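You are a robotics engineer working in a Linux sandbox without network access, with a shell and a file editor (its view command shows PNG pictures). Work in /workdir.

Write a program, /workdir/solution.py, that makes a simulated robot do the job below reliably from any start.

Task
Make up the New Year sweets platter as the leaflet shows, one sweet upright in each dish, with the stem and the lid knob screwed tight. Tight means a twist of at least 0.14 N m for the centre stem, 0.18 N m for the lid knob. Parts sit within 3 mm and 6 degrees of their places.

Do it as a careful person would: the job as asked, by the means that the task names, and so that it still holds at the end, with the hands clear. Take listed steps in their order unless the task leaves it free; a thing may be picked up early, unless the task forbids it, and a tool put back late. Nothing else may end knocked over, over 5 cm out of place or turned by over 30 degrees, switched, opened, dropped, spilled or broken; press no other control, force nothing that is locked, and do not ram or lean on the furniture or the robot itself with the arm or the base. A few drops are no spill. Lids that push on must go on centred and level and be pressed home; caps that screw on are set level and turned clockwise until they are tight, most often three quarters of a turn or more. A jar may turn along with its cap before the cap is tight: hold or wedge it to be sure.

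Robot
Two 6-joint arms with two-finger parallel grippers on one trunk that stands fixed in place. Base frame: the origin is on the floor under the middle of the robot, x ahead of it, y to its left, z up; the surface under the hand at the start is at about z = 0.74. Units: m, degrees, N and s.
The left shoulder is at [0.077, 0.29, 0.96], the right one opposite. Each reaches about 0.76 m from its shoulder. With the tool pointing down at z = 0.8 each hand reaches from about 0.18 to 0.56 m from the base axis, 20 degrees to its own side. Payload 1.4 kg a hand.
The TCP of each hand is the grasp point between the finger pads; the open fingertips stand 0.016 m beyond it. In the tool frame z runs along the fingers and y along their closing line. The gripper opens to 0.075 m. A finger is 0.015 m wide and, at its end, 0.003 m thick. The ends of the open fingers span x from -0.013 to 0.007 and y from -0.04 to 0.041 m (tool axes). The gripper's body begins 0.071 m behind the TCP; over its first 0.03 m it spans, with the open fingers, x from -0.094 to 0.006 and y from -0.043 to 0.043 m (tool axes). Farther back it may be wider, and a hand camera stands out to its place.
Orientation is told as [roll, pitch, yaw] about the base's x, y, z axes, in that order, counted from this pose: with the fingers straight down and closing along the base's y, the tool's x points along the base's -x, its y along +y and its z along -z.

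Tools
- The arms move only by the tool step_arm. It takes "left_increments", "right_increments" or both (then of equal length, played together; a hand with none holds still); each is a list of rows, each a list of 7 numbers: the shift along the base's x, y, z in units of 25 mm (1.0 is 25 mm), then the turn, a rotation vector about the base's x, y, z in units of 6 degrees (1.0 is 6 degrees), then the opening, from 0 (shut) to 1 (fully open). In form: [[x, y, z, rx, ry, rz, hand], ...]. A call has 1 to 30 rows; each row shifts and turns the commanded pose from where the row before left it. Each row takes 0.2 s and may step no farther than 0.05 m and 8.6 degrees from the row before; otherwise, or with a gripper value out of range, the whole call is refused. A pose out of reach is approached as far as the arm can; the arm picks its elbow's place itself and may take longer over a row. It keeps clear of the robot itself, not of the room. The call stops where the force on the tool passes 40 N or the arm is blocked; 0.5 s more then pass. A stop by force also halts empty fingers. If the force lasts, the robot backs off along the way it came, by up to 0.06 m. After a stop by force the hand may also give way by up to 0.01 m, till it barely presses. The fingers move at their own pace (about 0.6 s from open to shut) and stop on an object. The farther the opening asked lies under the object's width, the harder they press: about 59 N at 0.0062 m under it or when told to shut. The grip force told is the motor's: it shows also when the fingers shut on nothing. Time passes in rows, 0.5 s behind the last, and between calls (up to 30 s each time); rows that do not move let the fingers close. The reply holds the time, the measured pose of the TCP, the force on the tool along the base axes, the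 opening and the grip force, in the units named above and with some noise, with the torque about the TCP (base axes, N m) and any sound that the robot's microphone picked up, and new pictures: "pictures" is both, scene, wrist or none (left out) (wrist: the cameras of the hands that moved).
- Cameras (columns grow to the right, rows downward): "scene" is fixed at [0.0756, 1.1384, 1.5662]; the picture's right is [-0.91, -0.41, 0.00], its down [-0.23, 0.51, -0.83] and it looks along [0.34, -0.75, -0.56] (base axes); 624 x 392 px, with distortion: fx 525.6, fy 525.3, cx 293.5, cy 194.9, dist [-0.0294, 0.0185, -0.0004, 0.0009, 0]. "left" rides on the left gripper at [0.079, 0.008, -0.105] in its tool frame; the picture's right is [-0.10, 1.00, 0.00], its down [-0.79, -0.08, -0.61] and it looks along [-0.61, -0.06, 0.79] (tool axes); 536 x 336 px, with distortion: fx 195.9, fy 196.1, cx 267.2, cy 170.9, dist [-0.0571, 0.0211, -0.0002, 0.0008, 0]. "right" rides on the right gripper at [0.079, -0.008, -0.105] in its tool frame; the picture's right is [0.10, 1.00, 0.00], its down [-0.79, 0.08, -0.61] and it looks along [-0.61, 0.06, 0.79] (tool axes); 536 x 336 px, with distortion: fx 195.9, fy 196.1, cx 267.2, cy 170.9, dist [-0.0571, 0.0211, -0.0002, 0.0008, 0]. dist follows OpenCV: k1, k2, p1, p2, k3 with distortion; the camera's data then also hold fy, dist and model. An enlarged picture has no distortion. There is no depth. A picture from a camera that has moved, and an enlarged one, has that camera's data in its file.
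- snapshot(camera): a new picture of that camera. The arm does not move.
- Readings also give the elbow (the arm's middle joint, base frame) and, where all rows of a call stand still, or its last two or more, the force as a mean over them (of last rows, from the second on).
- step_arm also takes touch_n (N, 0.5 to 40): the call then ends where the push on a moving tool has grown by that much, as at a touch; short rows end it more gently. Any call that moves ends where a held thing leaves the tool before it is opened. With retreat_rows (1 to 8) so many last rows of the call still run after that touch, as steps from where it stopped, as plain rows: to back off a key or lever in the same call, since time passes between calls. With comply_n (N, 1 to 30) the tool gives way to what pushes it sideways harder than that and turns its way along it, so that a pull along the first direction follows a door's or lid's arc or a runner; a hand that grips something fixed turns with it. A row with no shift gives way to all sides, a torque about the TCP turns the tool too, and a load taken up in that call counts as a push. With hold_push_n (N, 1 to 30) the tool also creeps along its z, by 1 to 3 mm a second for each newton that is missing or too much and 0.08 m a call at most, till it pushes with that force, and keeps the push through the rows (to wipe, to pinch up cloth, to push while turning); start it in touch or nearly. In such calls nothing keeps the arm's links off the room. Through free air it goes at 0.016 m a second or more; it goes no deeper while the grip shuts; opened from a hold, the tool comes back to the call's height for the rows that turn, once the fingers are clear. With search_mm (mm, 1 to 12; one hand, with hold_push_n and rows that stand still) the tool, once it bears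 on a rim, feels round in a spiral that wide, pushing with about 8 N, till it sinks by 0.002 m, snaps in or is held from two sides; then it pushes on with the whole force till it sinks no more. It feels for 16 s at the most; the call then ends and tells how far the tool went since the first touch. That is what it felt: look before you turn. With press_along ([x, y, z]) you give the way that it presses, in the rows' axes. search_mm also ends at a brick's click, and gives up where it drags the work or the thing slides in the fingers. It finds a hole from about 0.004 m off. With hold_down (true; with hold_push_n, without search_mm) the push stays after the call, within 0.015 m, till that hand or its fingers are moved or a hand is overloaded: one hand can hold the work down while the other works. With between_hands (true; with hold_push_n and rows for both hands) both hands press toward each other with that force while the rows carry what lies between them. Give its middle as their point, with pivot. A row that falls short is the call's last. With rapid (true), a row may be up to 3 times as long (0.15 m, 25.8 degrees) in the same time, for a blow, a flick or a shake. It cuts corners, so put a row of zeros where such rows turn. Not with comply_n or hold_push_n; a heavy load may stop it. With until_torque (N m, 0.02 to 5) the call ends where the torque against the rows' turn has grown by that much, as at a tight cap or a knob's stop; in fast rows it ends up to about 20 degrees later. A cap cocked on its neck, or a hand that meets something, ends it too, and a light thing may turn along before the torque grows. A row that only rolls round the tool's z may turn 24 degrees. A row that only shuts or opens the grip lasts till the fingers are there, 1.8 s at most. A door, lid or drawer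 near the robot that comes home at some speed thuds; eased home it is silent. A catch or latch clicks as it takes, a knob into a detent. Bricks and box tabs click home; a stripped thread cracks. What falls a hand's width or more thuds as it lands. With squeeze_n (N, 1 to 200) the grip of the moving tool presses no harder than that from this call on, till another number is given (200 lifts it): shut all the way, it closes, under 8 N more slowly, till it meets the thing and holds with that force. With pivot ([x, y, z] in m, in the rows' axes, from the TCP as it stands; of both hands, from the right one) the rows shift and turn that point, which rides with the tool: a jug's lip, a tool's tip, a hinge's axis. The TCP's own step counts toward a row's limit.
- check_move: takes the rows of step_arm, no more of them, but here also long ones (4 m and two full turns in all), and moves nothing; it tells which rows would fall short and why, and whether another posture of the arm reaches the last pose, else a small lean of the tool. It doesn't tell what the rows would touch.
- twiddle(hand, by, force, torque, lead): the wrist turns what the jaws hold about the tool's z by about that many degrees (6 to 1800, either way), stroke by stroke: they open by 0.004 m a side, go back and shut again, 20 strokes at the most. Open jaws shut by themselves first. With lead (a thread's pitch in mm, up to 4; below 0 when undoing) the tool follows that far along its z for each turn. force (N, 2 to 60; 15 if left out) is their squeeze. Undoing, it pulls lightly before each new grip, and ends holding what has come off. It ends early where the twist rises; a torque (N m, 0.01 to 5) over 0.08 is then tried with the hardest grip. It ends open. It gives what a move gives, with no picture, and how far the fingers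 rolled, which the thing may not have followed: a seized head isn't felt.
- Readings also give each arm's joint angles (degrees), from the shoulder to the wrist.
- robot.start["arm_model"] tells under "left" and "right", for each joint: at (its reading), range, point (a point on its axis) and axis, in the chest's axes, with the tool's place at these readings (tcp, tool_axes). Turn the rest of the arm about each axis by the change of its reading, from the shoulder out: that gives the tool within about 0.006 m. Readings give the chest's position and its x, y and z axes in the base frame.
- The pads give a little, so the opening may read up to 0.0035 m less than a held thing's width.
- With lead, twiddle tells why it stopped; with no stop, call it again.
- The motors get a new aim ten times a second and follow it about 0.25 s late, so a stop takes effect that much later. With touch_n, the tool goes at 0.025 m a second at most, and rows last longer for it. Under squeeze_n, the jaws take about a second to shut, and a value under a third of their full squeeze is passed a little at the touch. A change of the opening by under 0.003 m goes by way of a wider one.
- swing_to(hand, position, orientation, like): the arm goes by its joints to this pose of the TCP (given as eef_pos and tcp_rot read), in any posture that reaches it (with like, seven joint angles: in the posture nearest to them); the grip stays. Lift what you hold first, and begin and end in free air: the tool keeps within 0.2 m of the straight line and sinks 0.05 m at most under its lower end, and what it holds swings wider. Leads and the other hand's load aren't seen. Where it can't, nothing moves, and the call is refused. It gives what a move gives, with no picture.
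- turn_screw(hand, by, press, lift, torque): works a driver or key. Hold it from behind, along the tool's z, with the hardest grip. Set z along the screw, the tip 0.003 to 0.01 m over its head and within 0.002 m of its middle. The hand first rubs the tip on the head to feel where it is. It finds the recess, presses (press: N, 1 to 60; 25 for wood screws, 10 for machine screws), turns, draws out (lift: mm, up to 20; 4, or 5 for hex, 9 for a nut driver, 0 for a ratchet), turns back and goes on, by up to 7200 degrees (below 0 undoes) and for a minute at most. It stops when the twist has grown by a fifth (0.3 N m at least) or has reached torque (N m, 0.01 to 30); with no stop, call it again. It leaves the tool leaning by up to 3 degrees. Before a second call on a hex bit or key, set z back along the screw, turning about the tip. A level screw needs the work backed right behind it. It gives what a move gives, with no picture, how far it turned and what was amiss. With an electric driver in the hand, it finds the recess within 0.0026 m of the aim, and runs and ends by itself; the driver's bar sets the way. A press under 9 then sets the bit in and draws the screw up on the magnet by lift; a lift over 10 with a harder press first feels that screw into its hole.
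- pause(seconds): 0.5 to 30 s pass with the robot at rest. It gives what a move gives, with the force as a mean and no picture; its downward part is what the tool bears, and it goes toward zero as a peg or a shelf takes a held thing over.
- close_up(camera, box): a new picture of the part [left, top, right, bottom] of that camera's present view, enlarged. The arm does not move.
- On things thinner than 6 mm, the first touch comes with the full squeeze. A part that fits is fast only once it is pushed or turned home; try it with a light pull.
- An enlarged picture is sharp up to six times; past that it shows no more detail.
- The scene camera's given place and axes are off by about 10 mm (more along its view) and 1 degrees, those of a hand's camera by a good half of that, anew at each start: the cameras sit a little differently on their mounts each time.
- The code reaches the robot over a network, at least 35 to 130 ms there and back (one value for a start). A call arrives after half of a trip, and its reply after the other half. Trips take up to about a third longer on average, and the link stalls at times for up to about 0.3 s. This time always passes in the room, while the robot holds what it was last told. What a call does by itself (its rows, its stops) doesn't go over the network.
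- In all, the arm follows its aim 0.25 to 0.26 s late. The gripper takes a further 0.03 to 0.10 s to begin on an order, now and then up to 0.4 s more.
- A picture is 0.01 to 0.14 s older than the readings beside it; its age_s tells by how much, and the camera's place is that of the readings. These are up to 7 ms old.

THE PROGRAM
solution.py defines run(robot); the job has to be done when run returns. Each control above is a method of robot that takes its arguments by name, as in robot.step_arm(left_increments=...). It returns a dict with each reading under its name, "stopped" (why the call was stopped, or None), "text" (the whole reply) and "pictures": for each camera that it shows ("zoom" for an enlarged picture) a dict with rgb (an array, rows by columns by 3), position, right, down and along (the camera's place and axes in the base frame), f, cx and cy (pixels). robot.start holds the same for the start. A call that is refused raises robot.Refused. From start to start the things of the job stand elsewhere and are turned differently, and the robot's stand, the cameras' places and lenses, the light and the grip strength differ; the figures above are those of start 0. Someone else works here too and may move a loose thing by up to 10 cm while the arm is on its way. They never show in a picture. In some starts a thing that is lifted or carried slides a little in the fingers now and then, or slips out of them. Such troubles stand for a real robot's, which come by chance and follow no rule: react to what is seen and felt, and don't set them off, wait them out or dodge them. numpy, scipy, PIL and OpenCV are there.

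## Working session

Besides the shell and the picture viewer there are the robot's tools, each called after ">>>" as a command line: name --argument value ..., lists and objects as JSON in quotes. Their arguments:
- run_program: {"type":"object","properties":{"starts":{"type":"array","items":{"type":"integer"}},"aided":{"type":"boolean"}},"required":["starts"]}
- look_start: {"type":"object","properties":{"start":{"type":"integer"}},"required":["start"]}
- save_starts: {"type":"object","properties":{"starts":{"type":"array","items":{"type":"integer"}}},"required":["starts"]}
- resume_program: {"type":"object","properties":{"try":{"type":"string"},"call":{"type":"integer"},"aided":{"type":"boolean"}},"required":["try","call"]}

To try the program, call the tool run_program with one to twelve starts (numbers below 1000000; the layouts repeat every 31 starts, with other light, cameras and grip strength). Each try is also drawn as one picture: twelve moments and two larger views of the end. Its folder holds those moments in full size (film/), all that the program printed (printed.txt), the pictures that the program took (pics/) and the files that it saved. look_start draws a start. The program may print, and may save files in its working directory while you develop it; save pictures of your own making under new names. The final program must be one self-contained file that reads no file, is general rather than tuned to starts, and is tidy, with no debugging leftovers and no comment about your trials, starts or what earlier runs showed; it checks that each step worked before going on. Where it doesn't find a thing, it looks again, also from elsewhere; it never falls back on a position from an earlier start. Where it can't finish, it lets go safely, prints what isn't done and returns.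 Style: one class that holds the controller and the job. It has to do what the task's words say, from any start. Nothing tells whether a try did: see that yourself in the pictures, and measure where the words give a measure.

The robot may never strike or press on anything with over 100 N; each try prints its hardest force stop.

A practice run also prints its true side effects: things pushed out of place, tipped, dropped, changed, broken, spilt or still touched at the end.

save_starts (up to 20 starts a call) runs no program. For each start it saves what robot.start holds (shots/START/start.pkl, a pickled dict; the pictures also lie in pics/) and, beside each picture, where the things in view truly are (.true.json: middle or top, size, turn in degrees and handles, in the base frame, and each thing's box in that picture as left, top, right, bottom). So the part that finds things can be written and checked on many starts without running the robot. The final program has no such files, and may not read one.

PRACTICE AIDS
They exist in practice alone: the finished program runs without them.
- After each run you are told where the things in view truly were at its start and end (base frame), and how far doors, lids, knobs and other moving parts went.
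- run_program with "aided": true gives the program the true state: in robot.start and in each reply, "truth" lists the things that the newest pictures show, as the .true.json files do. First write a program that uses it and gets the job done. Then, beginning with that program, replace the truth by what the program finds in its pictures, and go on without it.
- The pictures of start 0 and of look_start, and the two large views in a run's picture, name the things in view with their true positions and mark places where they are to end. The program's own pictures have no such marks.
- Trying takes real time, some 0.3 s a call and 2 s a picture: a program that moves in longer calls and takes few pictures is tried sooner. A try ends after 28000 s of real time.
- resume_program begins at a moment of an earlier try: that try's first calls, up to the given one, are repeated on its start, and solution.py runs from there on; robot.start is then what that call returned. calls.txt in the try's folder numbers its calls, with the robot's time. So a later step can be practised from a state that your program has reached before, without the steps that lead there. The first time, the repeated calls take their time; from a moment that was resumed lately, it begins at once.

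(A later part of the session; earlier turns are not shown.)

View /workdir/tmp/scenes0.png

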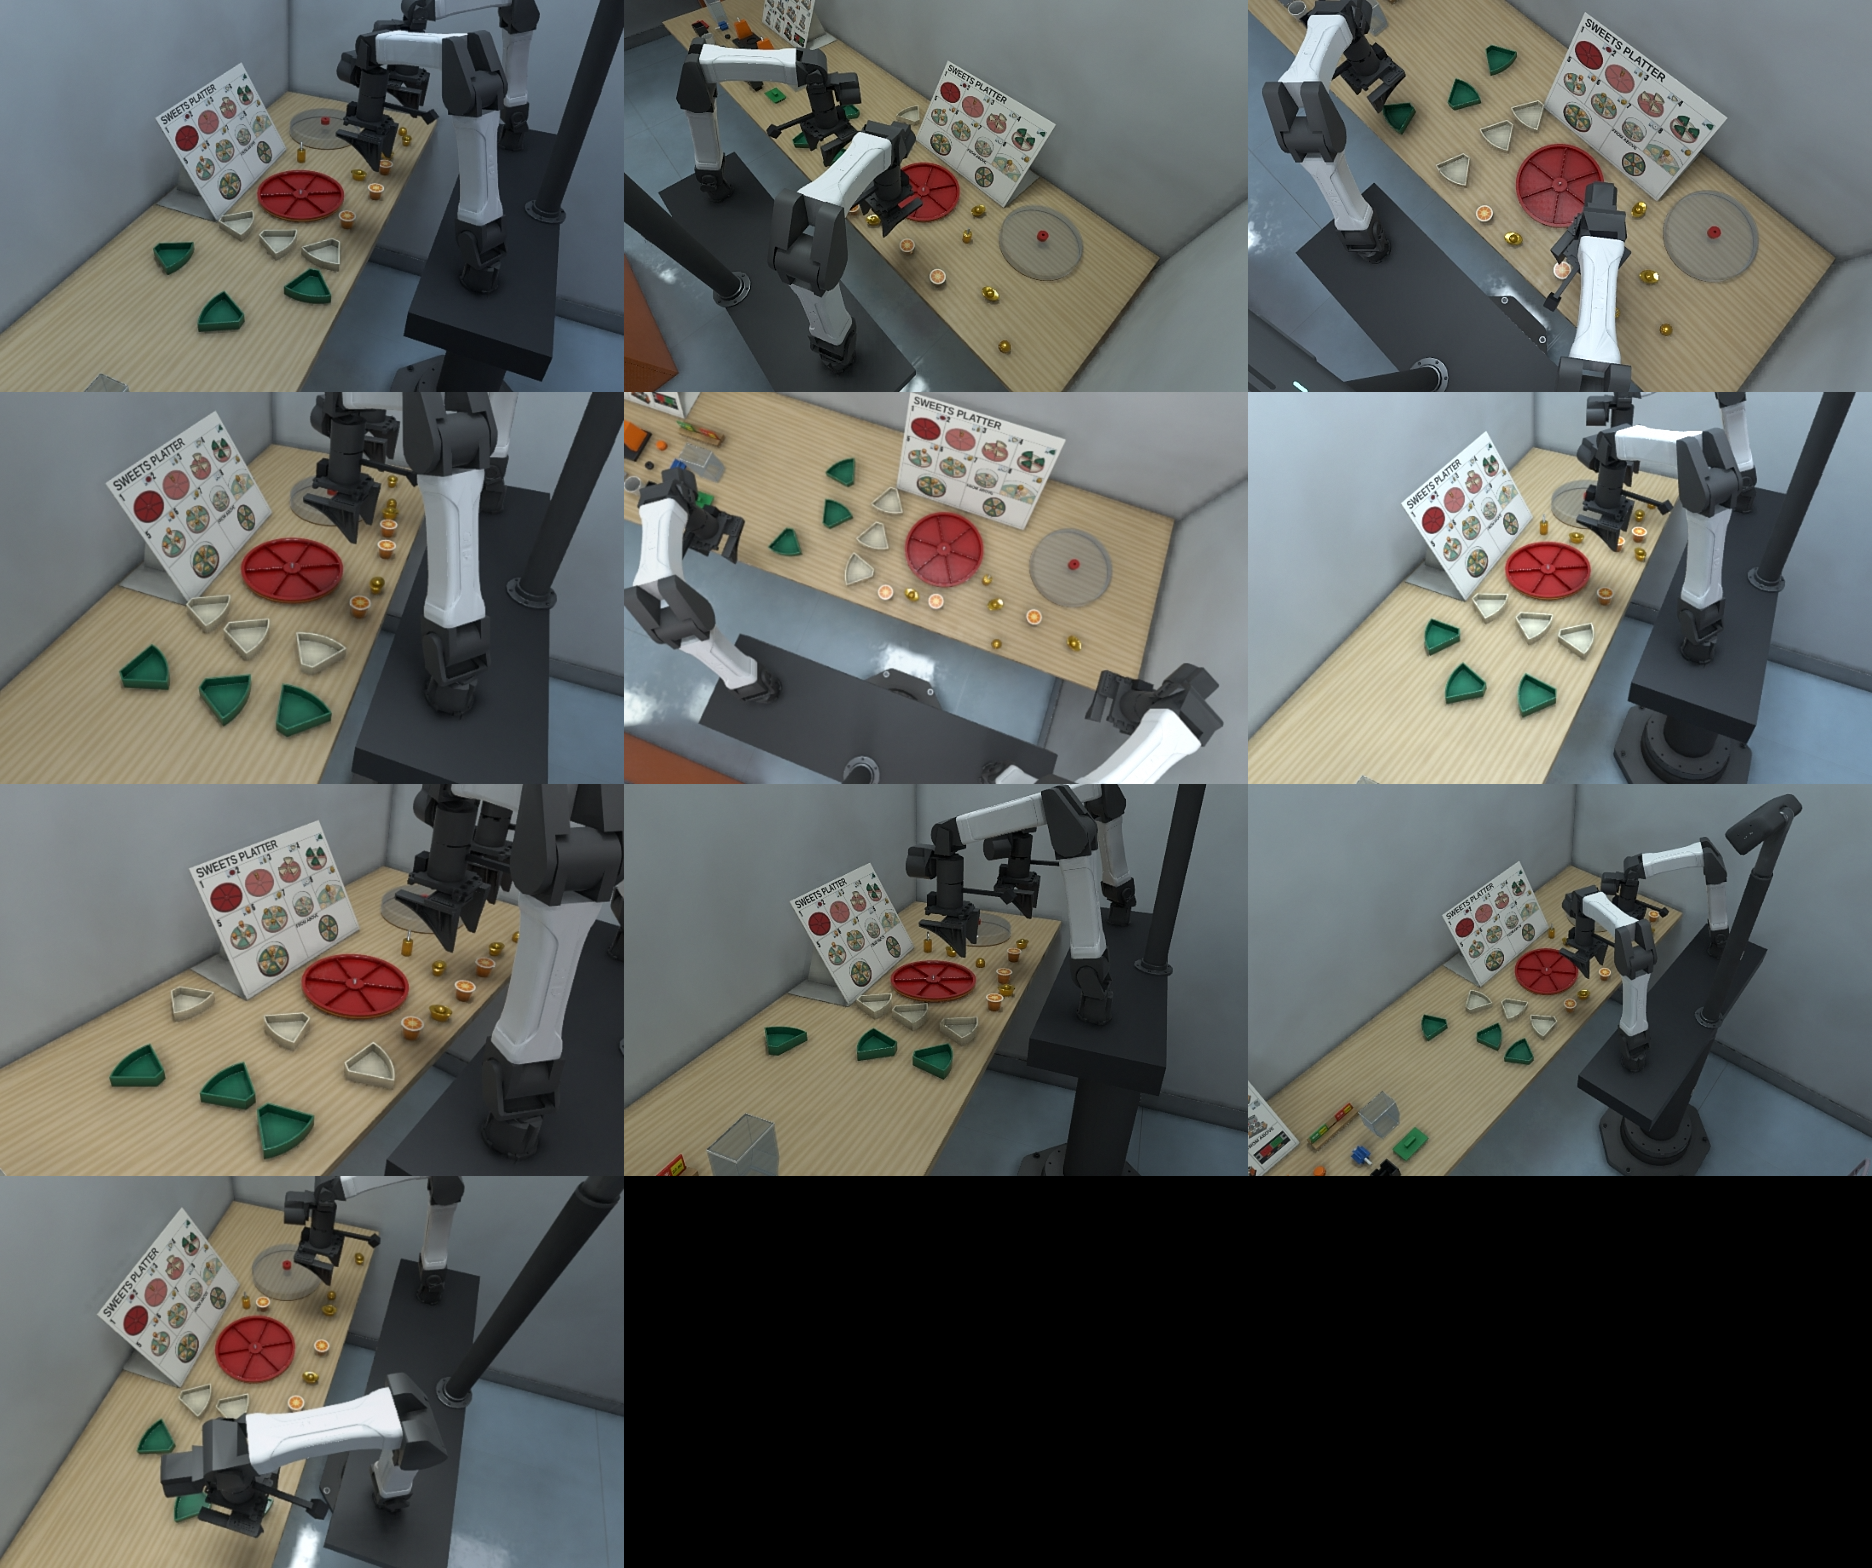

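View /workdir/tmp/scenes1.png

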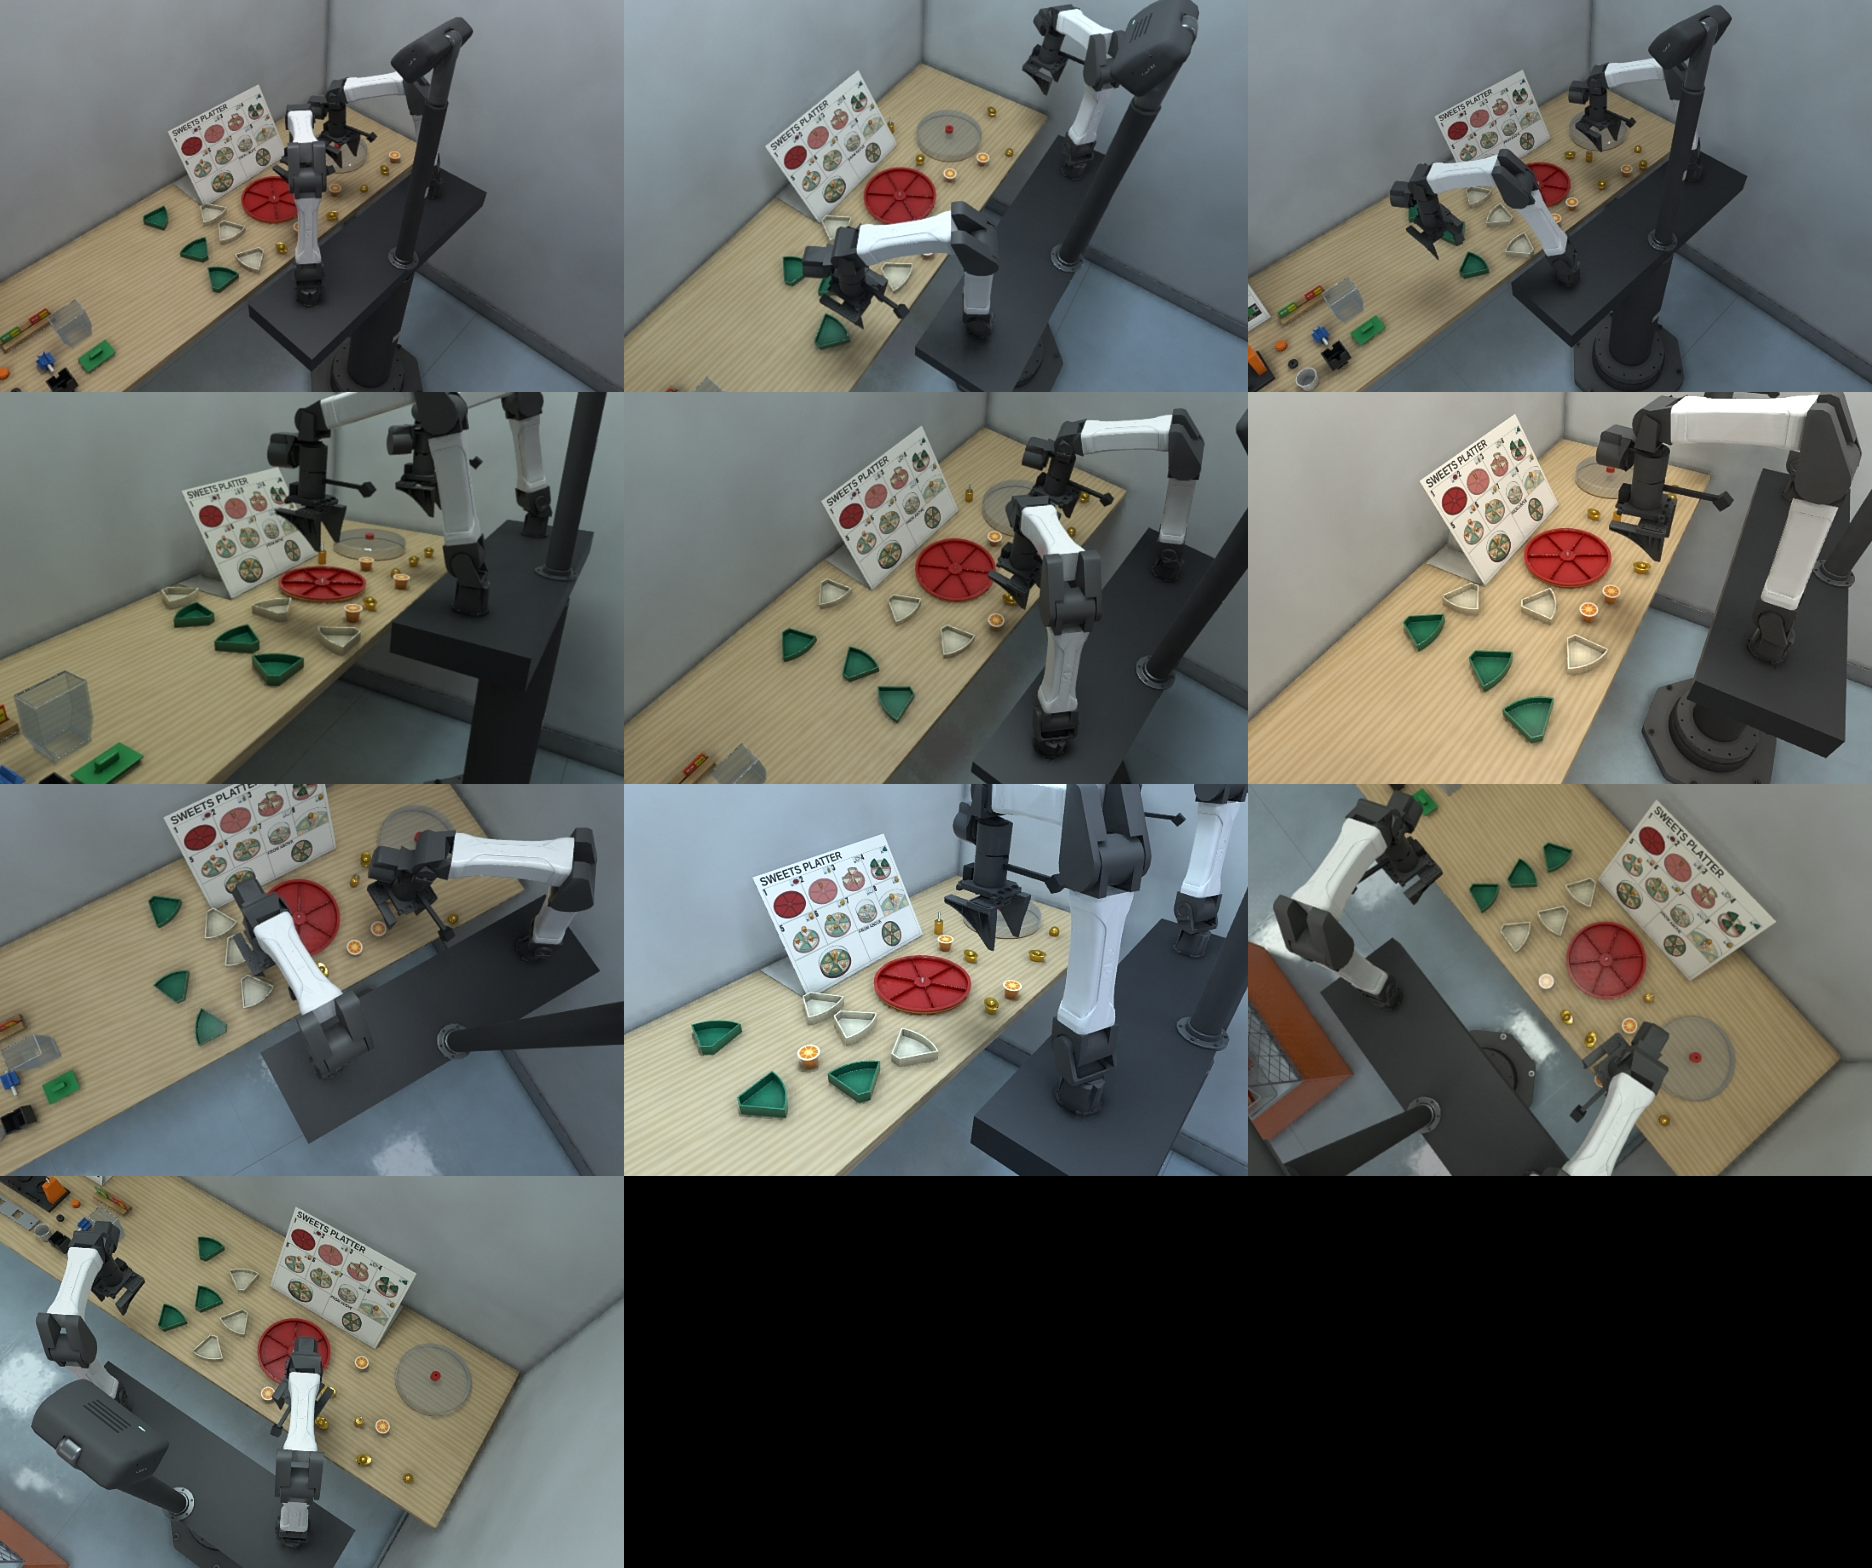

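```bash
cd /workdir; cat > tmp/kin0.py <<'EOF'
import pickle,numpy as np
from scipy.spatial.transform import Rotation as Rot
np.set_printoptions(precision=4,suppress=True,linewidth=150)
for s in (0,1,4):
  st=pickle.load(open(f'shots/{s}/start.pkl','rb'))
  for h in ('left','right'):
    m=st['arm_model'][h]
    idx=[0,1,3,4,5,6]
    at=np.radians(np.array(m['at'])[idx]);P=np.array(m['point'])[idx];A=np.array(m['axis'])[idx]
    A/=np.linalg.norm(A,axis=1)[:,None]
    tcp=np.array(m['tcp']);R=np.array(m['tool_axes']).T
    ref=np.radians([0,0,90,90,90,0])
    for i in range(6):
        r=Rot.from_rotvec(A[i]*(ref[i]-at[i])).as_matrix()
        for j in range(i+1,6):
            P[j]=P[i]+r@(P[j]-P[i]);A[j]=r@A[j]
        tcp=P[i]+r@(tcp-P[i]);R=r@R
    print(s,h);print(np.c_[P,A]);print(tcp,R.ravel())
EOF
python3 tmp/kin0.py | head -50
cat > solution.py <<'EOF'
import numpy as np, time
def run(robot):
    def show(tag,r):
        print(tag, r['time'], r['left_eef_pos'], r['left_tcp_rot'], r['left_joint angles'], r['left_ft_force'], r['left_ft_torque'], r['left_grip_width'], r['stopped'])
    def mv(tag,rows,**k):
        r=robot.step_arm(left_increments=rows,**k); show(tag,r); return r
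    show('start',robot.start)
    r=mv('zero',[[0,0,0,0,0,0,1]]*2); print(r['text']); print(r.keys())
    mv('zero',[[0,0,0,0,0,0,1]]*2)
    mv('x+100',[[1,0,0,0,0,0,1]]*4)
    mv('zero',[[0,0,0,0,0,0,1]]*2)
    mv('z-100',[[0,0,-1,0,0,0,1]]*4)
    for i in range(3): mv('zero',[[0,0,0,0,0,0,1]]*2)
    for i in range(12): mv('z+1',[[0,0,0.04,0,0,0,1]])
    for i in range(12): mv('y+1',[[0,0.04,0,0,0,0,1]])
    for i in range(12): mv('y-1',[[0,-0.04,0,0,0,0,1]])
    for i in range(12): mv('x-1',[[-0.04,0,0,0,0,0,1]])
    for i in range(8): mv('rz+1',[[0,0,0,0,0,1/6,1]])
    for i in range(8): mv('rz-1',[[0,0,0,0,0,-1/6,1]])
    r=robot.check_move(left_increments=[[4,0,0,0,0,0,1]]*3); print(r['text'], r.keys())
    r=robot.pause(seconds=3); show('pause',r)
EOF
```

```text
0 left
[[ 0.06    0.3    -0.0409  0.      0.     -1.    ]
 [ 0.08    0.2999  0.     -0.      1.      0.    ]
 [ 0.08    0.3     0.264  -0.      1.     -0.    ]
 [ 0.325   0.3     0.324  -0.      1.     -0.    ]
 [ 0.3645  0.3     0.25    1.      0.      0.0001]
 [ 0.325   0.3     0.2147 -0.      0.      1.    ]]
[0.281  0.3    0.0837] [-1.0001 -0.      0.     -0.      1.     -0.     -0.     -0.     -1.    ]
0 right
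[[ 0.06   -0.3    -0.0409  0.      0.      1.    ]
 [ 0.08   -0.3     0.     -0.0001  1.      0.    ]
 [ 0.08   -0.3     0.264  -0.0001  1.      0.    ]
 [ 0.325  -0.3     0.324  -0.0001  1.      0.    ]
 [ 0.3646 -0.3     0.25   -1.     -0.0001 -0.    ]
 [ 0.325  -0.3     0.2147  0.0001 -0.0001 -1.    ]]
[ 0.281  -0.3     0.0837] [-1.     -0.      0.0001  0.      1.     -0.0001 -0.     -0.0001 -1.    ]
1 left
[[ 0.06    0.3    -0.0409  0.      0.     -1.    ]
 [ 0.0801  0.3     0.     -0.      1.      0.    ]
 [ 0.08    0.3     0.264  -0.      1.      0.    ]
 [ 0.325   0.2999  0.324  -0.      1.      0.    ]
 [ 0.3645  0.3     0.25    1.      0.      0.0001]
 [ 0.325   0.3     0.2147 -0.     -0.      1.    ]]
[0.281  0.3001 0.0837] [-1.      0.      0.      0.0001  1.      0.     -0.      0.     -1.    ]
1 right
[[ 0.06   -0.3    -0.0409  0.      0.      1.    ]
 [ 0.0799 -0.3     0.      0.      1.      0.    ]
 [ 0.08   -0.3     0.264   0.      1.     -0.    ]
 [ 0.325  -0.3     0.324   0.      1.     -0.    ]
 [ 0.3645 -0.3     0.25   -1.      0.      0.0001]
 [ 0.325  -0.3     0.2147 -0.     -0.     -1.    ]]
[ 0.2809 -0.3     0.0837] [-1.      0.0001 -0.      0.0001  1.     -0.      0.0001 -0.0001 -1.    ]
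4 left
[[ 0.06    0.3    -0.0409  0.      0.     -1.    ]
 [ 0.08    0.2999  0.      0.      1.      0.    ]
 [ 0.08    0.3     0.264   0.      1.     -0.    ]
 [ 0.325   0.3     0.3241  0.      1.     -0.    ]
 [ 0.3645  0.3     0.25    1.     -0.      0.0001]
 [ 0.325   0.3     0.2148 -0.     -0.      1.    ]]
[0.281  0.3    0.0837] [-1.      0.      0.      0.      1.      0.     -0.0001  0.     -1.0001]
4 right
[[ 0.06   -0.3    -0.0409  0.      0.      1.    ]
 [ 0.08   -0.2999  0.      0.0001  1.      0.    ]
 [ 0.08   -0.2999  0.264   0.0001  1.     -0.    ]
 [ 0.325  -0.3     0.324   0.0001  1.     -0.    ]
 [ 0.3645 -0.3001  0.25   -1.      0.0001  0.0001]
 [ 0.325  -0.3     0.2147  0.      0.     -1.    ]]
[ 0.2811 -0.3     0.0837] [-1.      0.      0.     -0.      1.      0.     -0.      0.0001 -1.    ]
```

>>> run_program --starts '[0]'

```text
start 0: the program ran to its end; ended at 61 s after 74 calls; force stops 0; side effects: none; picture: runs/003_start0/film.png
truly, at the start (base frame, m): round platter middle [0.552, 0.022, 0.752], turned -90.0 degrees; cream petal dish middle [0.397, 0.224, 0.752], turned -10.0 degrees; jelly cup middle [0.394, 0.09, 0.756], turned -176.0 degrees; green petal dish middle [0.388, 0.342, 0.752], turned 10.0 degrees; chocolate ingot middle [0.438, -0.137, 0.755], turned 2.0 degrees; cream petal dish middle [0.522, 0.235, 0.752], turned 85.0 degrees; jelly cup middle [0.366, -0.064, 0.756], turned -170.0 degrees; green petal dish middle [0.514, 0.495, 0.752], turned -90.0 degrees; chocolate ingot middle [0.366, -0.405, 0.755], turned 99.0 degrees; cream petal dish middle [0.643, 0.217, 0.752], turned 102.0 degrees; jelly cup middle [0.38, -0.201, 0.756], turned 128.0 degrees; green petal dish middle [0.723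, 0.384, 0.752], turned 88.0 degrees; chocolate ingot middle [0.399, -0.292, 0.755], turned 160.0 degrees; platter lid middle [0.634, -0.367, 0.766], turned -165.0 degrees; centre stem middle [0.63, -0.159, 0.774], turned -93.0 degrees; lid knob middle [0.394, -0.468, 0.753], turned -107.0 degrees
truly, at the end (base frame, m): round platter middle [0.552, 0.022, 0.752], turned -90.0 degrees; cream petal dish middle [0.397, 0.224, 0.752], turned -10.0 degrees; jelly cup middle [0.394, 0.09, 0.756], turned -176.0 degrees; green petal dish middle [0.388, 0.342, 0.752], turned 10.0 degrees; chocolate ingot middle [0.438, -0.137, 0.755], turned 2.0 degrees; cream petal dish middle [0.522, 0.235, 0.752], turned 85.0 degrees; jelly cup middle [0.366, -0.064, 0.756], turned -170.0 degrees; green petal dish middle [0.514, 0.495, 0.752], turned -90.0 degrees; chocolate ingot middle [0.366, -0.405, 0.755], turned 99.0 degrees; cream petal dish middle [0.643, 0.217, 0.752], turned 102.0 degrees; jelly cup middle [0.38, -0.201, 0.756], turned 128.0 degrees; green petal dish middle [0.723, 0.384, 0.752], turned 88.0 degrees; chocolate ingot middle [0.399, -0.292, 0.755], turned 160.0 degrees; platter lid middle [0.634, -0.367, 0.766], turned -165.0 degrees; centre stem middle [0.63, -0.159, 0.774], turned -93.0 degrees; lid knob middle [0.394, -0.468, 0.753], turned -107.0 degrees
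3985, 0.1205, 0.8835] [0.2, 1.1, 0.8] [25.0, 37.0, 0.0, 77.7, 66.4, 89.7, 25.7] [6.4, -3.2, -0.3] [0.01, 0.03, -0.06] 0.0748 None
rz+1 47.3 [0.3983, 0.1203, 0.8838] [0.2, 1.1, 1.9] [24.9, 36.8, 0.0, 77.9, 66.3, 89.7, 26.8] [3.8, -1.6, 0.6] [0.06, 0.02, 0.01] 0.0748 None
rz+1 48.0 [0.3982, 0.1197, 0.8835] [0.2, 1.0, 2.7] [24.9, 36.8, 0.0, 78.0, 66.2, 89.8, 27.6] [5.8, -2.9, 0.1] [0.03, 0.01, -0.01] 0.0748 None
rz+1 48.8 [0.3979, 0.1201, 0.8832] [0.3, 1.1, 3.6] [24.8, 36.8, 0.0, 78.1, 66.2, 89.7, 28.4] [4.6, -2.5, 0.0] [0.03, 0.0, -0.03] 0.0748 None
rz+1 49.6 [0.3975, 0.1195, 0.8837] [0.3, 1.0, 4.6] [24.8, 36.5, 0.0, 78.4, 66.1, 89.8, 29.4] [5.8, -2.8, 0.2] [0.01, 0.07, -0.01] 0.0748 None
rz+1 50.3 [0.3977, 0.1192, 0.8836] [0.3, 1.0, 5.6] [24.7, 36.5, 0.0, 78.4, 66.1, 89.7, 30.3] [4.1, -2.0, -0.8] [0.06, 0.05, -0.04] 0.0748 None
rz+1 51.1 [0.3978, 0.1189, 0.883] [0.3, 1.0, 6.5] [24.7, 36.5, 0.0, 78.6, 65.9, 89.8, 31.2] [4.8, -2.4, 0.3] [0.04, 0.04, -0.09] 0.0748 None
rz-1 51.9 [0.3975, 0.1192, 0.8835] [0.3, 1.0, 6.6] [24.7, 36.4, 0.0, 78.7, 65.9, 89.7, 31.3] [2.6, -2.3, -0.2] [0.01, 0.0, 0.03] 0.0748 None
rz-1 52.6 [0.3971, 0.1184, 0.8834] [0.3, 1.0, 6.1] [24.8, 36.4, 0.0, 78.7, 65.9, 89.8, 30.9] [3.7, -1.2, -0.4] [0.01, 0.03, 0.05] 0.0748 None
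rz-1 53.4 [0.3971, 0.1195, 0.8836] [0.2, 1.0, 5.2] [24.8, 36.4, 0.0, 78.7, 65.9, 89.7, 29.9] [2.2, -1.0, -0.4] [0.05, 0.03, 0.02] 0.0748 None
rz-1 54.1 [0.3967, 0.1201, 0.8835] [0.2, 1.0, 4.1] [24.8, 36.4, 0.0, 78.7, 65.9, 89.7, 28.9] [2.4, -0.8, -1.1] [0.03, 0.0, 0.0] 0.0748 None
rz-1 54.9 [0.3965, 0.1199, 0.8835] [0.2, 1.0, 3.1] [24.9, 36.4, 0.0, 78.7, 65.9, 89.8, 28.1] [2.9, 0.1, -0.5] [0.01, 0.02, 0.02] 0.0748 None
rz-1 55.6 [0.396, 0.1207, 0.8835] [0.2, 1.0, 2.3] [24.9, 36.4, 0.0, 78.7, 65.9, 89.7, 27.2] [1.0, -0.1, -1.7] [0.03, -0.01, 0.05] 0.0748 None
rz-1 56.4 [0.3958, 0.1212, 0.8836] [0.2, 1.1, 1.3] [25.0, 36.4, 0.0, 78.7, 65.9, 89.7, 26.3] [0.0, 0.0, -0.9] [0.05, -0.01, 0.05] 0.0748 None
rz-1 57.2 [0.396, 0.1215, 0.8836] [0.2, 1.0, 0.5] [25.0, 36.3, 0.0, 78.7, 65.9, 89.7, 25.5] [1.2, -0.4, -0.1] [0.0, 0.04, 0.01] 0.0748 None
left hand would fall short: row 1, 2, 3 (row 1: joint 4 at its end (1 is at the shoulder); short by 0.011 m and 0.0 degrees; no clear posture reaches the last pose from here) dict_keys(['stopped', 'text', 'left hand would fall short', 'pictures'])
pause 60.8 [0.396, 0.1216, 0.8839] [0.1, 1.0, 0.1] [25.0, 36.3, 0.0, 78.7, 65.9, 89.7, 25.1] [-0.1, 0.3, 0.2] [0.02, -0.01, 0.01] 0.0748 None
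```

```bash
cd /workdir; cat runs/003*/printed.txt
```

```text
start 0.0 [0.3102, 0.1189, 0.9777] [-0.5, 0.0, -0.6] [31.5, 15.9, 0.0, 86.9, 76.9, 89.6, 30.9] [0.0, -0.7, -0.4] [0.02, -0.01, -0.03] 0.0748 None
zero 1.0 [0.3101, 0.1188, 0.9777] [-0.5, 0.0, -0.6] [31.5, 15.9, 0.0, 86.9, 76.9, 89.6, 30.9] [0.9, 0.5, -0.4] [-0.01, 0.02, 0.01] 0.0748 None
time: 1.0
left_eef_pos: [0.3101, 0.1188, 0.9777]
left_tcp_rot: [-0.5, 0.0, -0.6]
left_ft_force: [0.9, 0.5, -0.4]
left_mean force: [-0.13, -0.07, -0.23]
left_ft_torque: [-0.01, 0.02, 0.01]
left_grip_width: 0.0748
left_grip_force: 0.0
left_joint angles: [31.5, 15.9, 0.0, 86.9, 76.9, 89.6, 30.9]
left_elbow: [0.1366, 0.2531, 1.2166]
right_eef_pos: [0.299, -0.1477, 0.9933]
right_tcp_rot: [0.5, 0.2, 0.2]
right_ft_force: [0.0, 0.8, -0.9]
right_mean force: [0.17, 0.19, 0.02]
right_ft_torque: [0.03, -0.01, 0.0]
right_grip_width: 0.0749
right_grip_force: 0.1
right_joint angles: [28.0, 10.8, 0.0, 89.7, 79.4, 89.5, 27.8]
right_elbow: [0.1223, -0.2679, 1.2172]
left joints allow a turn about the tool's z of: [160.0, -90.0]
chest position: [0.0, -0.0001, 0.96]
chest axes: [[1.0, 0.0, 0.0], [0.0, 1.0, 0.0], [0.0, 0.0, 1.0]]
dict_keys(['stopped', 'text', 'time', 'left_eef_pos', 'left_tcp_rot', 'left_ft_force', 'left_mean force', 'left_ft_torque', 'left_grip_width', 'left_grip_force', 'left_joint angles', 'left_elbow', 'right_eef_pos', 'right_tcp_rot', 'right_ft_force', 'right_mean force', 'right_ft_torque', 'right_grip_width', 'right_grip_force', 'right_joint angles', 'right_elbow', "left joints allow a turn about the tool's z of", 'chest position', 'chest axes', 'pictures'])
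zero 1.9 [0.3101, 0.1188, 0.9777] [-0.5, 0.0, -0.6] [31.5, 15.9, 0.0, 86.9, 76.9, 89.6, 30.9] [0.0, -0.4, 0.0] [-0.01, 0.0, -0.02] 0.0748 None
x+100 3.3 [0.412, 0.1157, 0.9787] [-1.1, -1.8, 0.1] [24.8, 37.5, 0.0, 54.7, 85.7, 89.8, 24.9] [-5.1, 1.8, -2.7] [0.0, 0.01, 0.05] 0.0748 None
zero 4.3 [0.4082, 0.1185, 0.9799] [-0.6, -0.7, -0.4] [24.8, 37.8, 0.0, 54.1, 87.3, 89.8, 24.4] [-7.1, 2.7, -3.7] [-0.01, -0.03, 0.02] 0.0748 None
z-100 5.6 [0.4049, 0.1192, 0.8853] [0.1, 0.7, -0.4] [24.9, 38.2, 0.0, 75.2, 67.2, 89.8, 24.5] [2.4, -0.6, 0.4] [0.04, 0.01, 0.02] 0.0748 None
zero 6.6 [0.4102, 0.1167, 0.8835] [-0.5, -0.5, -0.4] [24.9, 38.2, 0.0, 75.5, 65.6, 89.8, 24.5] [2.2, -1.5, 1.0] [0.06, 0.02, 0.03] 0.0748 None
zero 7.5 [0.4101, 0.1167, 0.8834] [-0.5, -0.5, -0.4] [24.9, 38.2, 0.0, 75.5, 65.6, 89.8, 24.5] [1.2, -1.7, 2.2] [0.03, 0.03, 0.02] 0.0748 None
zero 8.5 [0.4101, 0.1168, 0.8833] [-0.5, -0.5, -0.4] [24.9, 38.2, 0.0, 75.5, 65.6, 89.8, 24.4] [1.2, -1.0, 2.2] [0.04, 0.07, 0.05] 0.0748 None
z+1 9.2 [0.4099, 0.1169, 0.8833] [-0.5, -0.5, -0.4] [24.9, 38.2, 0.0, 75.5, 65.6, 89.8, 24.4] [1.4, 0.1, 0.6] [-0.02, 0.03, 0.05] 0.0748 None
z+1 10.0 [0.4099, 0.117, 0.8833] [-0.5, -0.5, -0.4] [24.9, 38.2, 0.0, 75.5, 65.7, 89.8, 24.4] [1.7, 0.1, 0.6] [0.04, 0.05, 0.0] 0.0748 None
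z+1 10.8 [0.4098, 0.1172, 0.8833] [-0.5, -0.4, -0.4] [24.8, 38.2, 0.0, 75.5, 65.7, 89.8, 24.4] [-0.6, 0.8, -0.3] [0.04, 0.01, 0.06] 0.0748 None
z+1 11.5 [0.4096, 0.1173, 0.8832] [-0.4, -0.4, -0.5] [24.8, 38.2, 0.0, 75.5, 65.8, 89.8, 24.4] [-2.8, 0.6, 0.1] [-0.02, -0.02, 0.04] 0.0748 None
z+1 12.3 [0.4095, 0.1174, 0.8833] [-0.4, -0.3, -0.5] [24.8, 38.2, 0.0, 75.5, 65.8, 89.8, 24.4] [-3.1, 0.9, -0.4] [-0.03, -0.03, 0.02] 0.0748 None
z+1 13.1 [0.4094, 0.1175, 0.8834] [-0.4, -0.3, -0.5] [24.8, 38.2, 0.0, 75.5, 65.8, 89.8, 24.4] [-2.3, 0.8, -1.2] [0.02, -0.04, 0.07] 0.0748 None
z+1 13.8 [0.4093, 0.1176, 0.8835] [-0.4, -0.3, -0.5] [24.8, 38.2, 0.0, 75.5, 65.9, 89.8, 24.4] [-3.0, 0.2, -0.8] [0.01, -0.04, 0.03] 0.0748 None
z+1 14.6 [0.4088, 0.1179, 0.8835] [-0.3, -0.2, -0.5] [24.8, 38.2, 0.0, 75.5, 66.0, 89.8, 24.4] [-2.2, 1.7, -1.4] [-0.03, -0.05, 0.07] 0.0748 None
z+1 15.3 [0.4078, 0.1184, 0.8839] [-0.3, 0.0, -0.5] [24.8, 38.2, 0.0, 75.4, 66.3, 89.8, 24.3] [-4.6, 1.1, -1.5] [-0.03, -0.05, 0.0] 0.0748 None
z+1 16.1 [0.4071, 0.1189, 0.8841] [-0.2, 0.2, -0.5] [24.8, 38.2, 0.0, 75.4, 66.5, 89.8, 24.3] [-4.2, 0.8, -2.7] [0.01, -0.06, 0.06] 0.0748 None
z+1 16.8 [0.407, 0.1189, 0.8849] [-0.1, 0.3, -0.5] [24.8, 38.2, 0.0, 75.3, 66.8, 89.8, 24.3] [-4.2, 1.2, -1.1] [-0.02, -0.01, 0.04] 0.0748 None
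z+1 17.6 [0.4068, 0.1191, 0.885] [-0.1, 0.4, -0.5] [24.8, 38.2, 0.0, 75.2, 66.8, 89.8, 24.3] [-3.4, 2.0, -2.3] [-0.04, -0.04, 0.04] 0.0748 None
y+1 18.4 [0.4069, 0.1191, 0.8851] [-0.1, 0.3, -0.5] [24.8, 38.2, 0.0, 75.2, 66.8, 89.8, 24.3] [-4.2, 1.8, -1.8] [0.01, -0.05, 0.03] 0.0748 None
y+1 19.1 [0.407, 0.1203, 0.8854] [-0.1, 0.4, -0.5] [24.7, 38.2, 0.0, 75.2, 67.0, 89.8, 24.2] [-3.4, 1.3, -1.9] [-0.02, -0.07, 0.04] 0.0748 None
y+1 19.9 [0.4074, 0.1209, 0.8854] [-0.1, 0.4, -0.5] [24.6, 38.2, 0.0, 75.2, 67.0, 89.8, 24.1] [-2.6, 0.5, -1.1] [0.02, -0.01, 0.03] 0.0748 None
y+1 20.6 [0.4077, 0.121, 0.8854] [-0.1, 0.4, -0.5] [24.5, 38.2, 0.0, 75.2, 66.9, 89.8, 24.0] [-2.0, -0.7, -0.2] [-0.01, -0.01, 0.02] 0.0748 None
y+1 21.4 [0.408, 0.1217, 0.8855] [-0.1, 0.3, -0.5] [24.4, 38.2, 0.0, 75.1, 66.9, 89.8, 23.9] [-1.1, 0.2, -1.0] [0.01, -0.05, 0.04] 0.0748 None
y+1 22.1 [0.4088, 0.123, 0.8854] [-0.1, 0.3, -0.5] [24.2, 38.2, 0.0, 75.1, 66.9, 89.8, 23.7] [0.6, -0.6, -1.1] [0.0, -0.04, 0.01] 0.0748 None
y+1 22.9 [0.4091, 0.1235, 0.8855] [-0.1, 0.3, -0.5] [24.1, 38.2, 0.0, 75.1, 66.9, 89.8, 23.7] [1.5, -0.5, -0.9] [0.01, -0.01, 0.02] 0.0748 None
y+1 23.7 [0.4097, 0.1247, 0.8855] [-0.1, 0.3, -0.4] [24.0, 38.2, 0.0, 75.1, 66.9, 89.8, 23.5] [2.7, -2.2, -0.3] [-0.01, -0.01, 0.05] 0.0748 None
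y+1 24.4 [0.4102, 0.1258, 0.8858] [-0.1, 0.3, -0.4] [23.8, 38.2, 0.0, 75.1, 66.9, 89.8, 23.3] [3.4, -1.8, -1.1] [-0.02, -0.05, 0.06] 0.0748 None
y+1 25.2 [0.4103, 0.1262, 0.8858] [-0.1, 0.3, -0.5] [23.7, 38.2, 0.0, 75.1, 66.9, 89.8, 23.3] [2.3, -2.0, 0.1] [0.03, -0.04, 0.02] 0.0748 None
y+1 25.9 [0.4105, 0.127, 0.8855] [-0.1, 0.3, -0.5] [23.6, 38.2, 0.0, 75.1, 66.9, 89.8, 23.2] [4.5, -1.8, 1.5] [0.03, 0.0, 0.02] 0.0748 None
y+1 26.7 [0.4112, 0.1279, 0.8856] [-0.1, 0.3, -0.5] [23.5, 38.2, 0.0, 75.1, 66.9, 89.8, 23.0] [4.2, -2.5, 0.8] [0.01, 0.02, 0.04] 0.0748 None
y-1 27.5 [0.4112, 0.1281, 0.8857] [-0.1, 0.3, -0.5] [23.5, 38.2, 0.0, 75.1, 66.9, 89.8, 23.0] [3.7, -1.9, 0.5] [-0.01, 0.03, 0.04] 0.0748 None
y-1 28.2 [0.411, 0.1281, 0.8856] [-0.1, 0.3, -0.5] [23.5, 38.2, 0.0, 75.2, 66.9, 89.8, 23.0] [2.5, -0.9, 0.6] [0.02, -0.03, 0.03] 0.0748 None
y-1 29.0 [0.4108, 0.1279, 0.8856] [-0.1, 0.3, -0.5] [23.5, 38.2, 0.0, 75.2, 66.9, 89.8, 23.0] [1.4, -1.4, -0.5] [0.03, -0.01, 0.01] 0.0748 None
y-1 29.7 [0.4105, 0.1272, 0.8854] [-0.1, 0.3, -0.6] [23.6, 38.1, 0.0, 75.2, 66.9, 89.8, 23.0] [0.6, -1.0, -0.5] [0.04, 0.0, -0.03] 0.0748 None
y-1 30.5 [0.4103, 0.1272, 0.8854] [-0.1, 0.3, -0.6] [23.6, 38.1, 0.0, 75.2, 66.9, 89.8, 23.0] [-0.1, -0.2, 0.0] [0.0, -0.01, -0.04] 0.0748 None
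y-1 31.2 [0.4101, 0.1265, 0.8857] [-0.1, 0.3, -0.7] [23.7, 38.1, 0.0, 75.2, 66.9, 89.8, 23.1] [0.4, -0.7, 0.0] [0.02, -0.03, 0.01] 0.0748 None
y-1 32.0 [0.41, 0.1262, 0.8857] [-0.1, 0.3, -0.7] [23.8, 38.1, 0.0, 75.2, 66.9, 89.8, 23.1] [1.0, 0.7, -0.5] [-0.02, -0.04, 0.01] 0.0748 None
y-1 32.8 [0.4098, 0.126, 0.8857] [-0.1, 0.3, -0.7] [23.8, 38.1, 0.0, 75.2, 66.9, 89.8, 23.1] [-1.0, -0.4, -1.1] [0.0, -0.03, -0.04] 0.0748 None
y-1 33.5 [0.4098, 0.126, 0.8856] [-0.1, 0.3, -0.7] [23.9, 38.1, 0.0, 75.2, 67.0, 89.8, 23.1] [-2.8, 0.9, -1.9] [-0.05, -0.04, -0.01] 0.0748 None
y-1 34.3 [0.4092, 0.125, 0.8859] [-0.1, 0.4, -0.7] [24.0, 38.1, 0.0, 75.2, 67.0, 89.8, 23.3] [-3.2, 1.7, -1.2] [0.01, -0.04, -0.06] 0.0748 None
y-1 35.0 [0.4088, 0.124, 0.8858] [-0.1, 0.3, -0.7] [24.1, 38.1, 0.0, 75.2, 67.0, 89.7, 23.4] [-3.1, 1.0, -1.9] [-0.01, -0.04, 0.0] 0.0748 None
y-1 35.9 [0.4085, 0.1228, 0.8861] [-0.1, 0.3, -0.7] [24.3, 38.1, 0.0, 75.1, 67.0, 89.7, 23.5] [-4.3, 2.0, -2.2] [0.03, -0.08, -0.02] 0.0748 None
x-1 36.7 [0.4085, 0.1224, 0.8862] [-0.1, 0.3, -0.7] [24.3, 38.1, 0.0, 75.1, 67.0, 89.7, 23.6] [-2.7, 1.7, -1.4] [0.01, -0.01, -0.06] 0.0748 None
x-1 37.4 [0.4085, 0.1221, 0.8862] [-0.2, 0.3, -0.7] [24.4, 38.1, 0.0, 75.1, 67.0, 89.7, 23.7] [0.1, 1.1, -0.5] [0.01, -0.02, -0.04] 0.0748 None
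x-1 38.2 [0.4085, 0.122, 0.8862] [-0.2, 0.2, -0.7] [24.4, 38.1, 0.0, 75.1, 66.9, 89.7, 23.7] [-0.3, 0.2, -0.3] [0.01, -0.04, -0.02] 0.0748 None
x-1 39.0 [0.4082, 0.1212, 0.8862] [-0.2, 0.2, -0.7] [24.5, 38.1, 0.0, 75.1, 66.9, 89.7, 23.8] [2.4, -0.6, 0.1] [-0.01, -0.02, -0.04] 0.0748 None
x-1 39.7 [0.4082, 0.1212, 0.8863] [-0.2, 0.2, -0.7] [24.5, 38.1, 0.0, 75.1, 66.9, 89.7, 23.8] [3.1, -2.1, 0.6] [0.02, -0.02, -0.04] 0.0748 None
x-1 40.5 [0.4077, 0.1209, 0.8858] [-0.2, 0.3, -0.7] [24.5, 38.1, 0.0, 75.2, 66.9, 89.7, 23.8] [5.0, -2.4, 0.7] [0.02, -0.02, -0.01] 0.0748 None
x-1 41.2 [0.406, 0.121, 0.8847] [0.0, 0.6, -0.7] [24.6, 38.1, 0.0, 75.5, 66.9, 89.7, 23.9] [5.0, -2.6, -0.3] [0.01, 0.02, 0.01] 0.0748 None
x-1 42.0 [0.4037, 0.1211, 0.8834] [0.1, 0.9, -0.7] [24.7, 38.1, 0.0, 75.9, 66.9, 89.7, 24.0] [7.7, -1.7, 0.9] [0.06, 0.05, -0.03] 0.0748 None
x-1 42.7 [0.4019, 0.1217, 0.8827] [0.2, 1.2, -0.7] [24.8, 38.0, 0.0, 76.4, 66.9, 89.7, 24.0] [6.0, -2.2, 0.5] [0.03, 0.06, -0.07] 0.0748 None
x-1 43.5 [0.4011, 0.1221, 0.8827] [0.3, 1.2, -0.7] [24.8, 37.7, 0.0, 76.7, 66.8, 89.7, 24.0] [6.5, -2.4, 0.2] [0.04, 0.03, -0.04] 0.0748 None
x-1 44.3 [0.4002, 0.1219, 0.8827] [0.2, 1.2, -0.7] [24.8, 37.6, 0.0, 77.0, 66.6, 89.7, 24.1] [6.9, -1.7, 0.5] [0.05, 0.03, -0.02] 0.0748 None
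x-1 45.0 [0.3987, 0.1221, 0.8833] [0.2, 1.2, -0.7] [24.9, 37.1, 0.0, 77.5, 66.5, 89.7, 24.2] [6.6, -1.8, 0.7] [0.07, 0.06, -0.05] 0.0748 None
rz+1 45.8 [0.3986, 0.1208, 0.8839] [0.2, 1.0, 0.0] [25.0, 37.0, 0.0, 77.6, 66.4, 89.8, 25.0] [5.2, -2.8, 0.2] [0.03, 0.01, -0.05] 0.0748 None
rz+1 46.5 [0.3985, 0.1205, 0.8835] [0.2, 1.1, 0.8] [25.0, 37.0, 0.0, 77.7, 66.4, 89.7, 25.7] [6.4, -3.2, -0.3] [0.01, 0.03, -0.06] 0.0748 None
rz+1 47.3 [0.3983, 0.1203, 0.8838] [0.2, 1.1, 1.9] [24.9, 36.8, 0.0, 77.9, 66.3, 89.7, 26.8] [3.8, -1.6, 0.6] [0.06, 0.02, 0.01] 0.0748 None
rz+1 48.0 [0.3982, 0.1197, 0.8835] [0.2, 1.0, 2.7] [24.9, 36.8, 0.0, 78.0, 66.2, 89.8, 27.6] [5.8, -2.9, 0.1] [0.03, 0.01, -0.01] 0.0748 None
rz+1 48.8 [0.3979, 0.1201, 0.8832] [0.3, 1.1, 3.6] [24.8, 36.8, 0.0, 78.1, 66.2, 89.7, 28.4] [4.6, -2.5, 0.0] [0.03, 0.0, -0.03] 0.0748 None
rz+1 49.6 [0.3975, 0.1195, 0.8837] [0.3, 1.0, 4.6] [24.8, 36.5, 0.0, 78.4, 66.1, 89.8, 29.4] [5.8, -2.8, 0.2] [0.01, 0.07, -0.01] 0.0748 None
rz+1 50.3 [0.3977, 0.1192, 0.8836] [0.3, 1.0, 5.6] [24.7, 36.5, 0.0, 78.4, 66.1, 89.7, 30.3] [4.1, -2.0, -0.8] [0.06, 0.05, -0.04] 0.0748 None
rz+1 51.1 [0.3978, 0.1189, 0.883] [0.3, 1.0, 6.5] [24.7, 36.5, 0.0, 78.6, 65.9, 89.8, 31.2] [4.8, -2.4, 0.3] [0.04, 0.04, -0.09] 0.0748 None
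rz-1 51.9 [0.3975, 0.1192, 0.8835] [0.3, 1.0, 6.6] [24.7, 36.4, 0.0, 78.7, 65.9, 89.7, 31.3] [2.6, -2.3, -0.2] [0.01, 0.0, 0.03] 0.0748 None
rz-1 52.6 [0.3971, 0.1184, 0.8834] [0.3, 1.0, 6.1] [24.8, 36.4, 0.0, 78.7, 65.9, 89.8, 30.9] [3.7, -1.2, -0.4] [0.01, 0.03, 0.05] 0.0748 None
rz-1 53.4 [0.3971, 0.1195, 0.8836] [0.2, 1.0, 5.2] [24.8, 36.4, 0.0, 78.7, 65.9, 89.7, 29.9] [2.2, -1.0, -0.4] [0.05, 0.03, 0.02] 0.0748 None
rz-1 54.1 [0.3967, 0.1201, 0.8835] [0.2, 1.0, 4.1] [24.8, 36.4, 0.0, 78.7, 65.9, 89.7, 28.9] [2.4, -0.8, -1.1] [0.03, 0.0, 0.0] 0.0748 None
rz-1 54.9 [0.3965, 0.1199, 0.8835] [0.2, 1.0, 3.1] [24.9, 36.4, 0.0, 78.7, 65.9, 89.8, 28.1] [2.9, 0.1, -0.5] [0.01, 0.02, 0.02] 0.0748 None
rz-1 55.6 [0.396, 0.1207, 0.8835] [0.2, 1.0, 2.3] [24.9, 36.4, 0.0, 78.7, 65.9, 89.7, 27.2] [1.0, -0.1, -1.7] [0.03, -0.01, 0.05] 0.0748 None
rz-1 56.4 [0.3958, 0.1212, 0.8836] [0.2, 1.1, 1.3] [25.0, 36.4, 0.0, 78.7, 65.9, 89.7, 26.3] [0.0, 0.0, -0.9] [0.05, -0.01, 0.05] 0.0748 None
rz-1 57.2 [0.396, 0.1215, 0.8836] [0.2, 1.0, 0.5] [25.0, 36.3, 0.0, 78.7, 65.9, 89.7, 25.5] [1.2, -0.4, -0.1] [0.0, 0.04, 0.01] 0.0748 None
left hand would fall short: row 1, 2, 3 (row 1: joint 4 at its end (1 is at the shoulder); short by 0.011 m and 0.0 degrees; no clear posture reaches the last pose from here) dict_keys(['stopped', 'text', 'left hand would fall short', 'pictures'])
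pause 60.8 [0.396, 0.1216, 0.8839] [0.1, 1.0, 0.1] [25.0, 36.3, 0.0, 78.7, 65.9, 89.7, 25.1] [-0.1, 0.3, 0.2] [0.02, -0.01, 0.01] 0.0748 None
```

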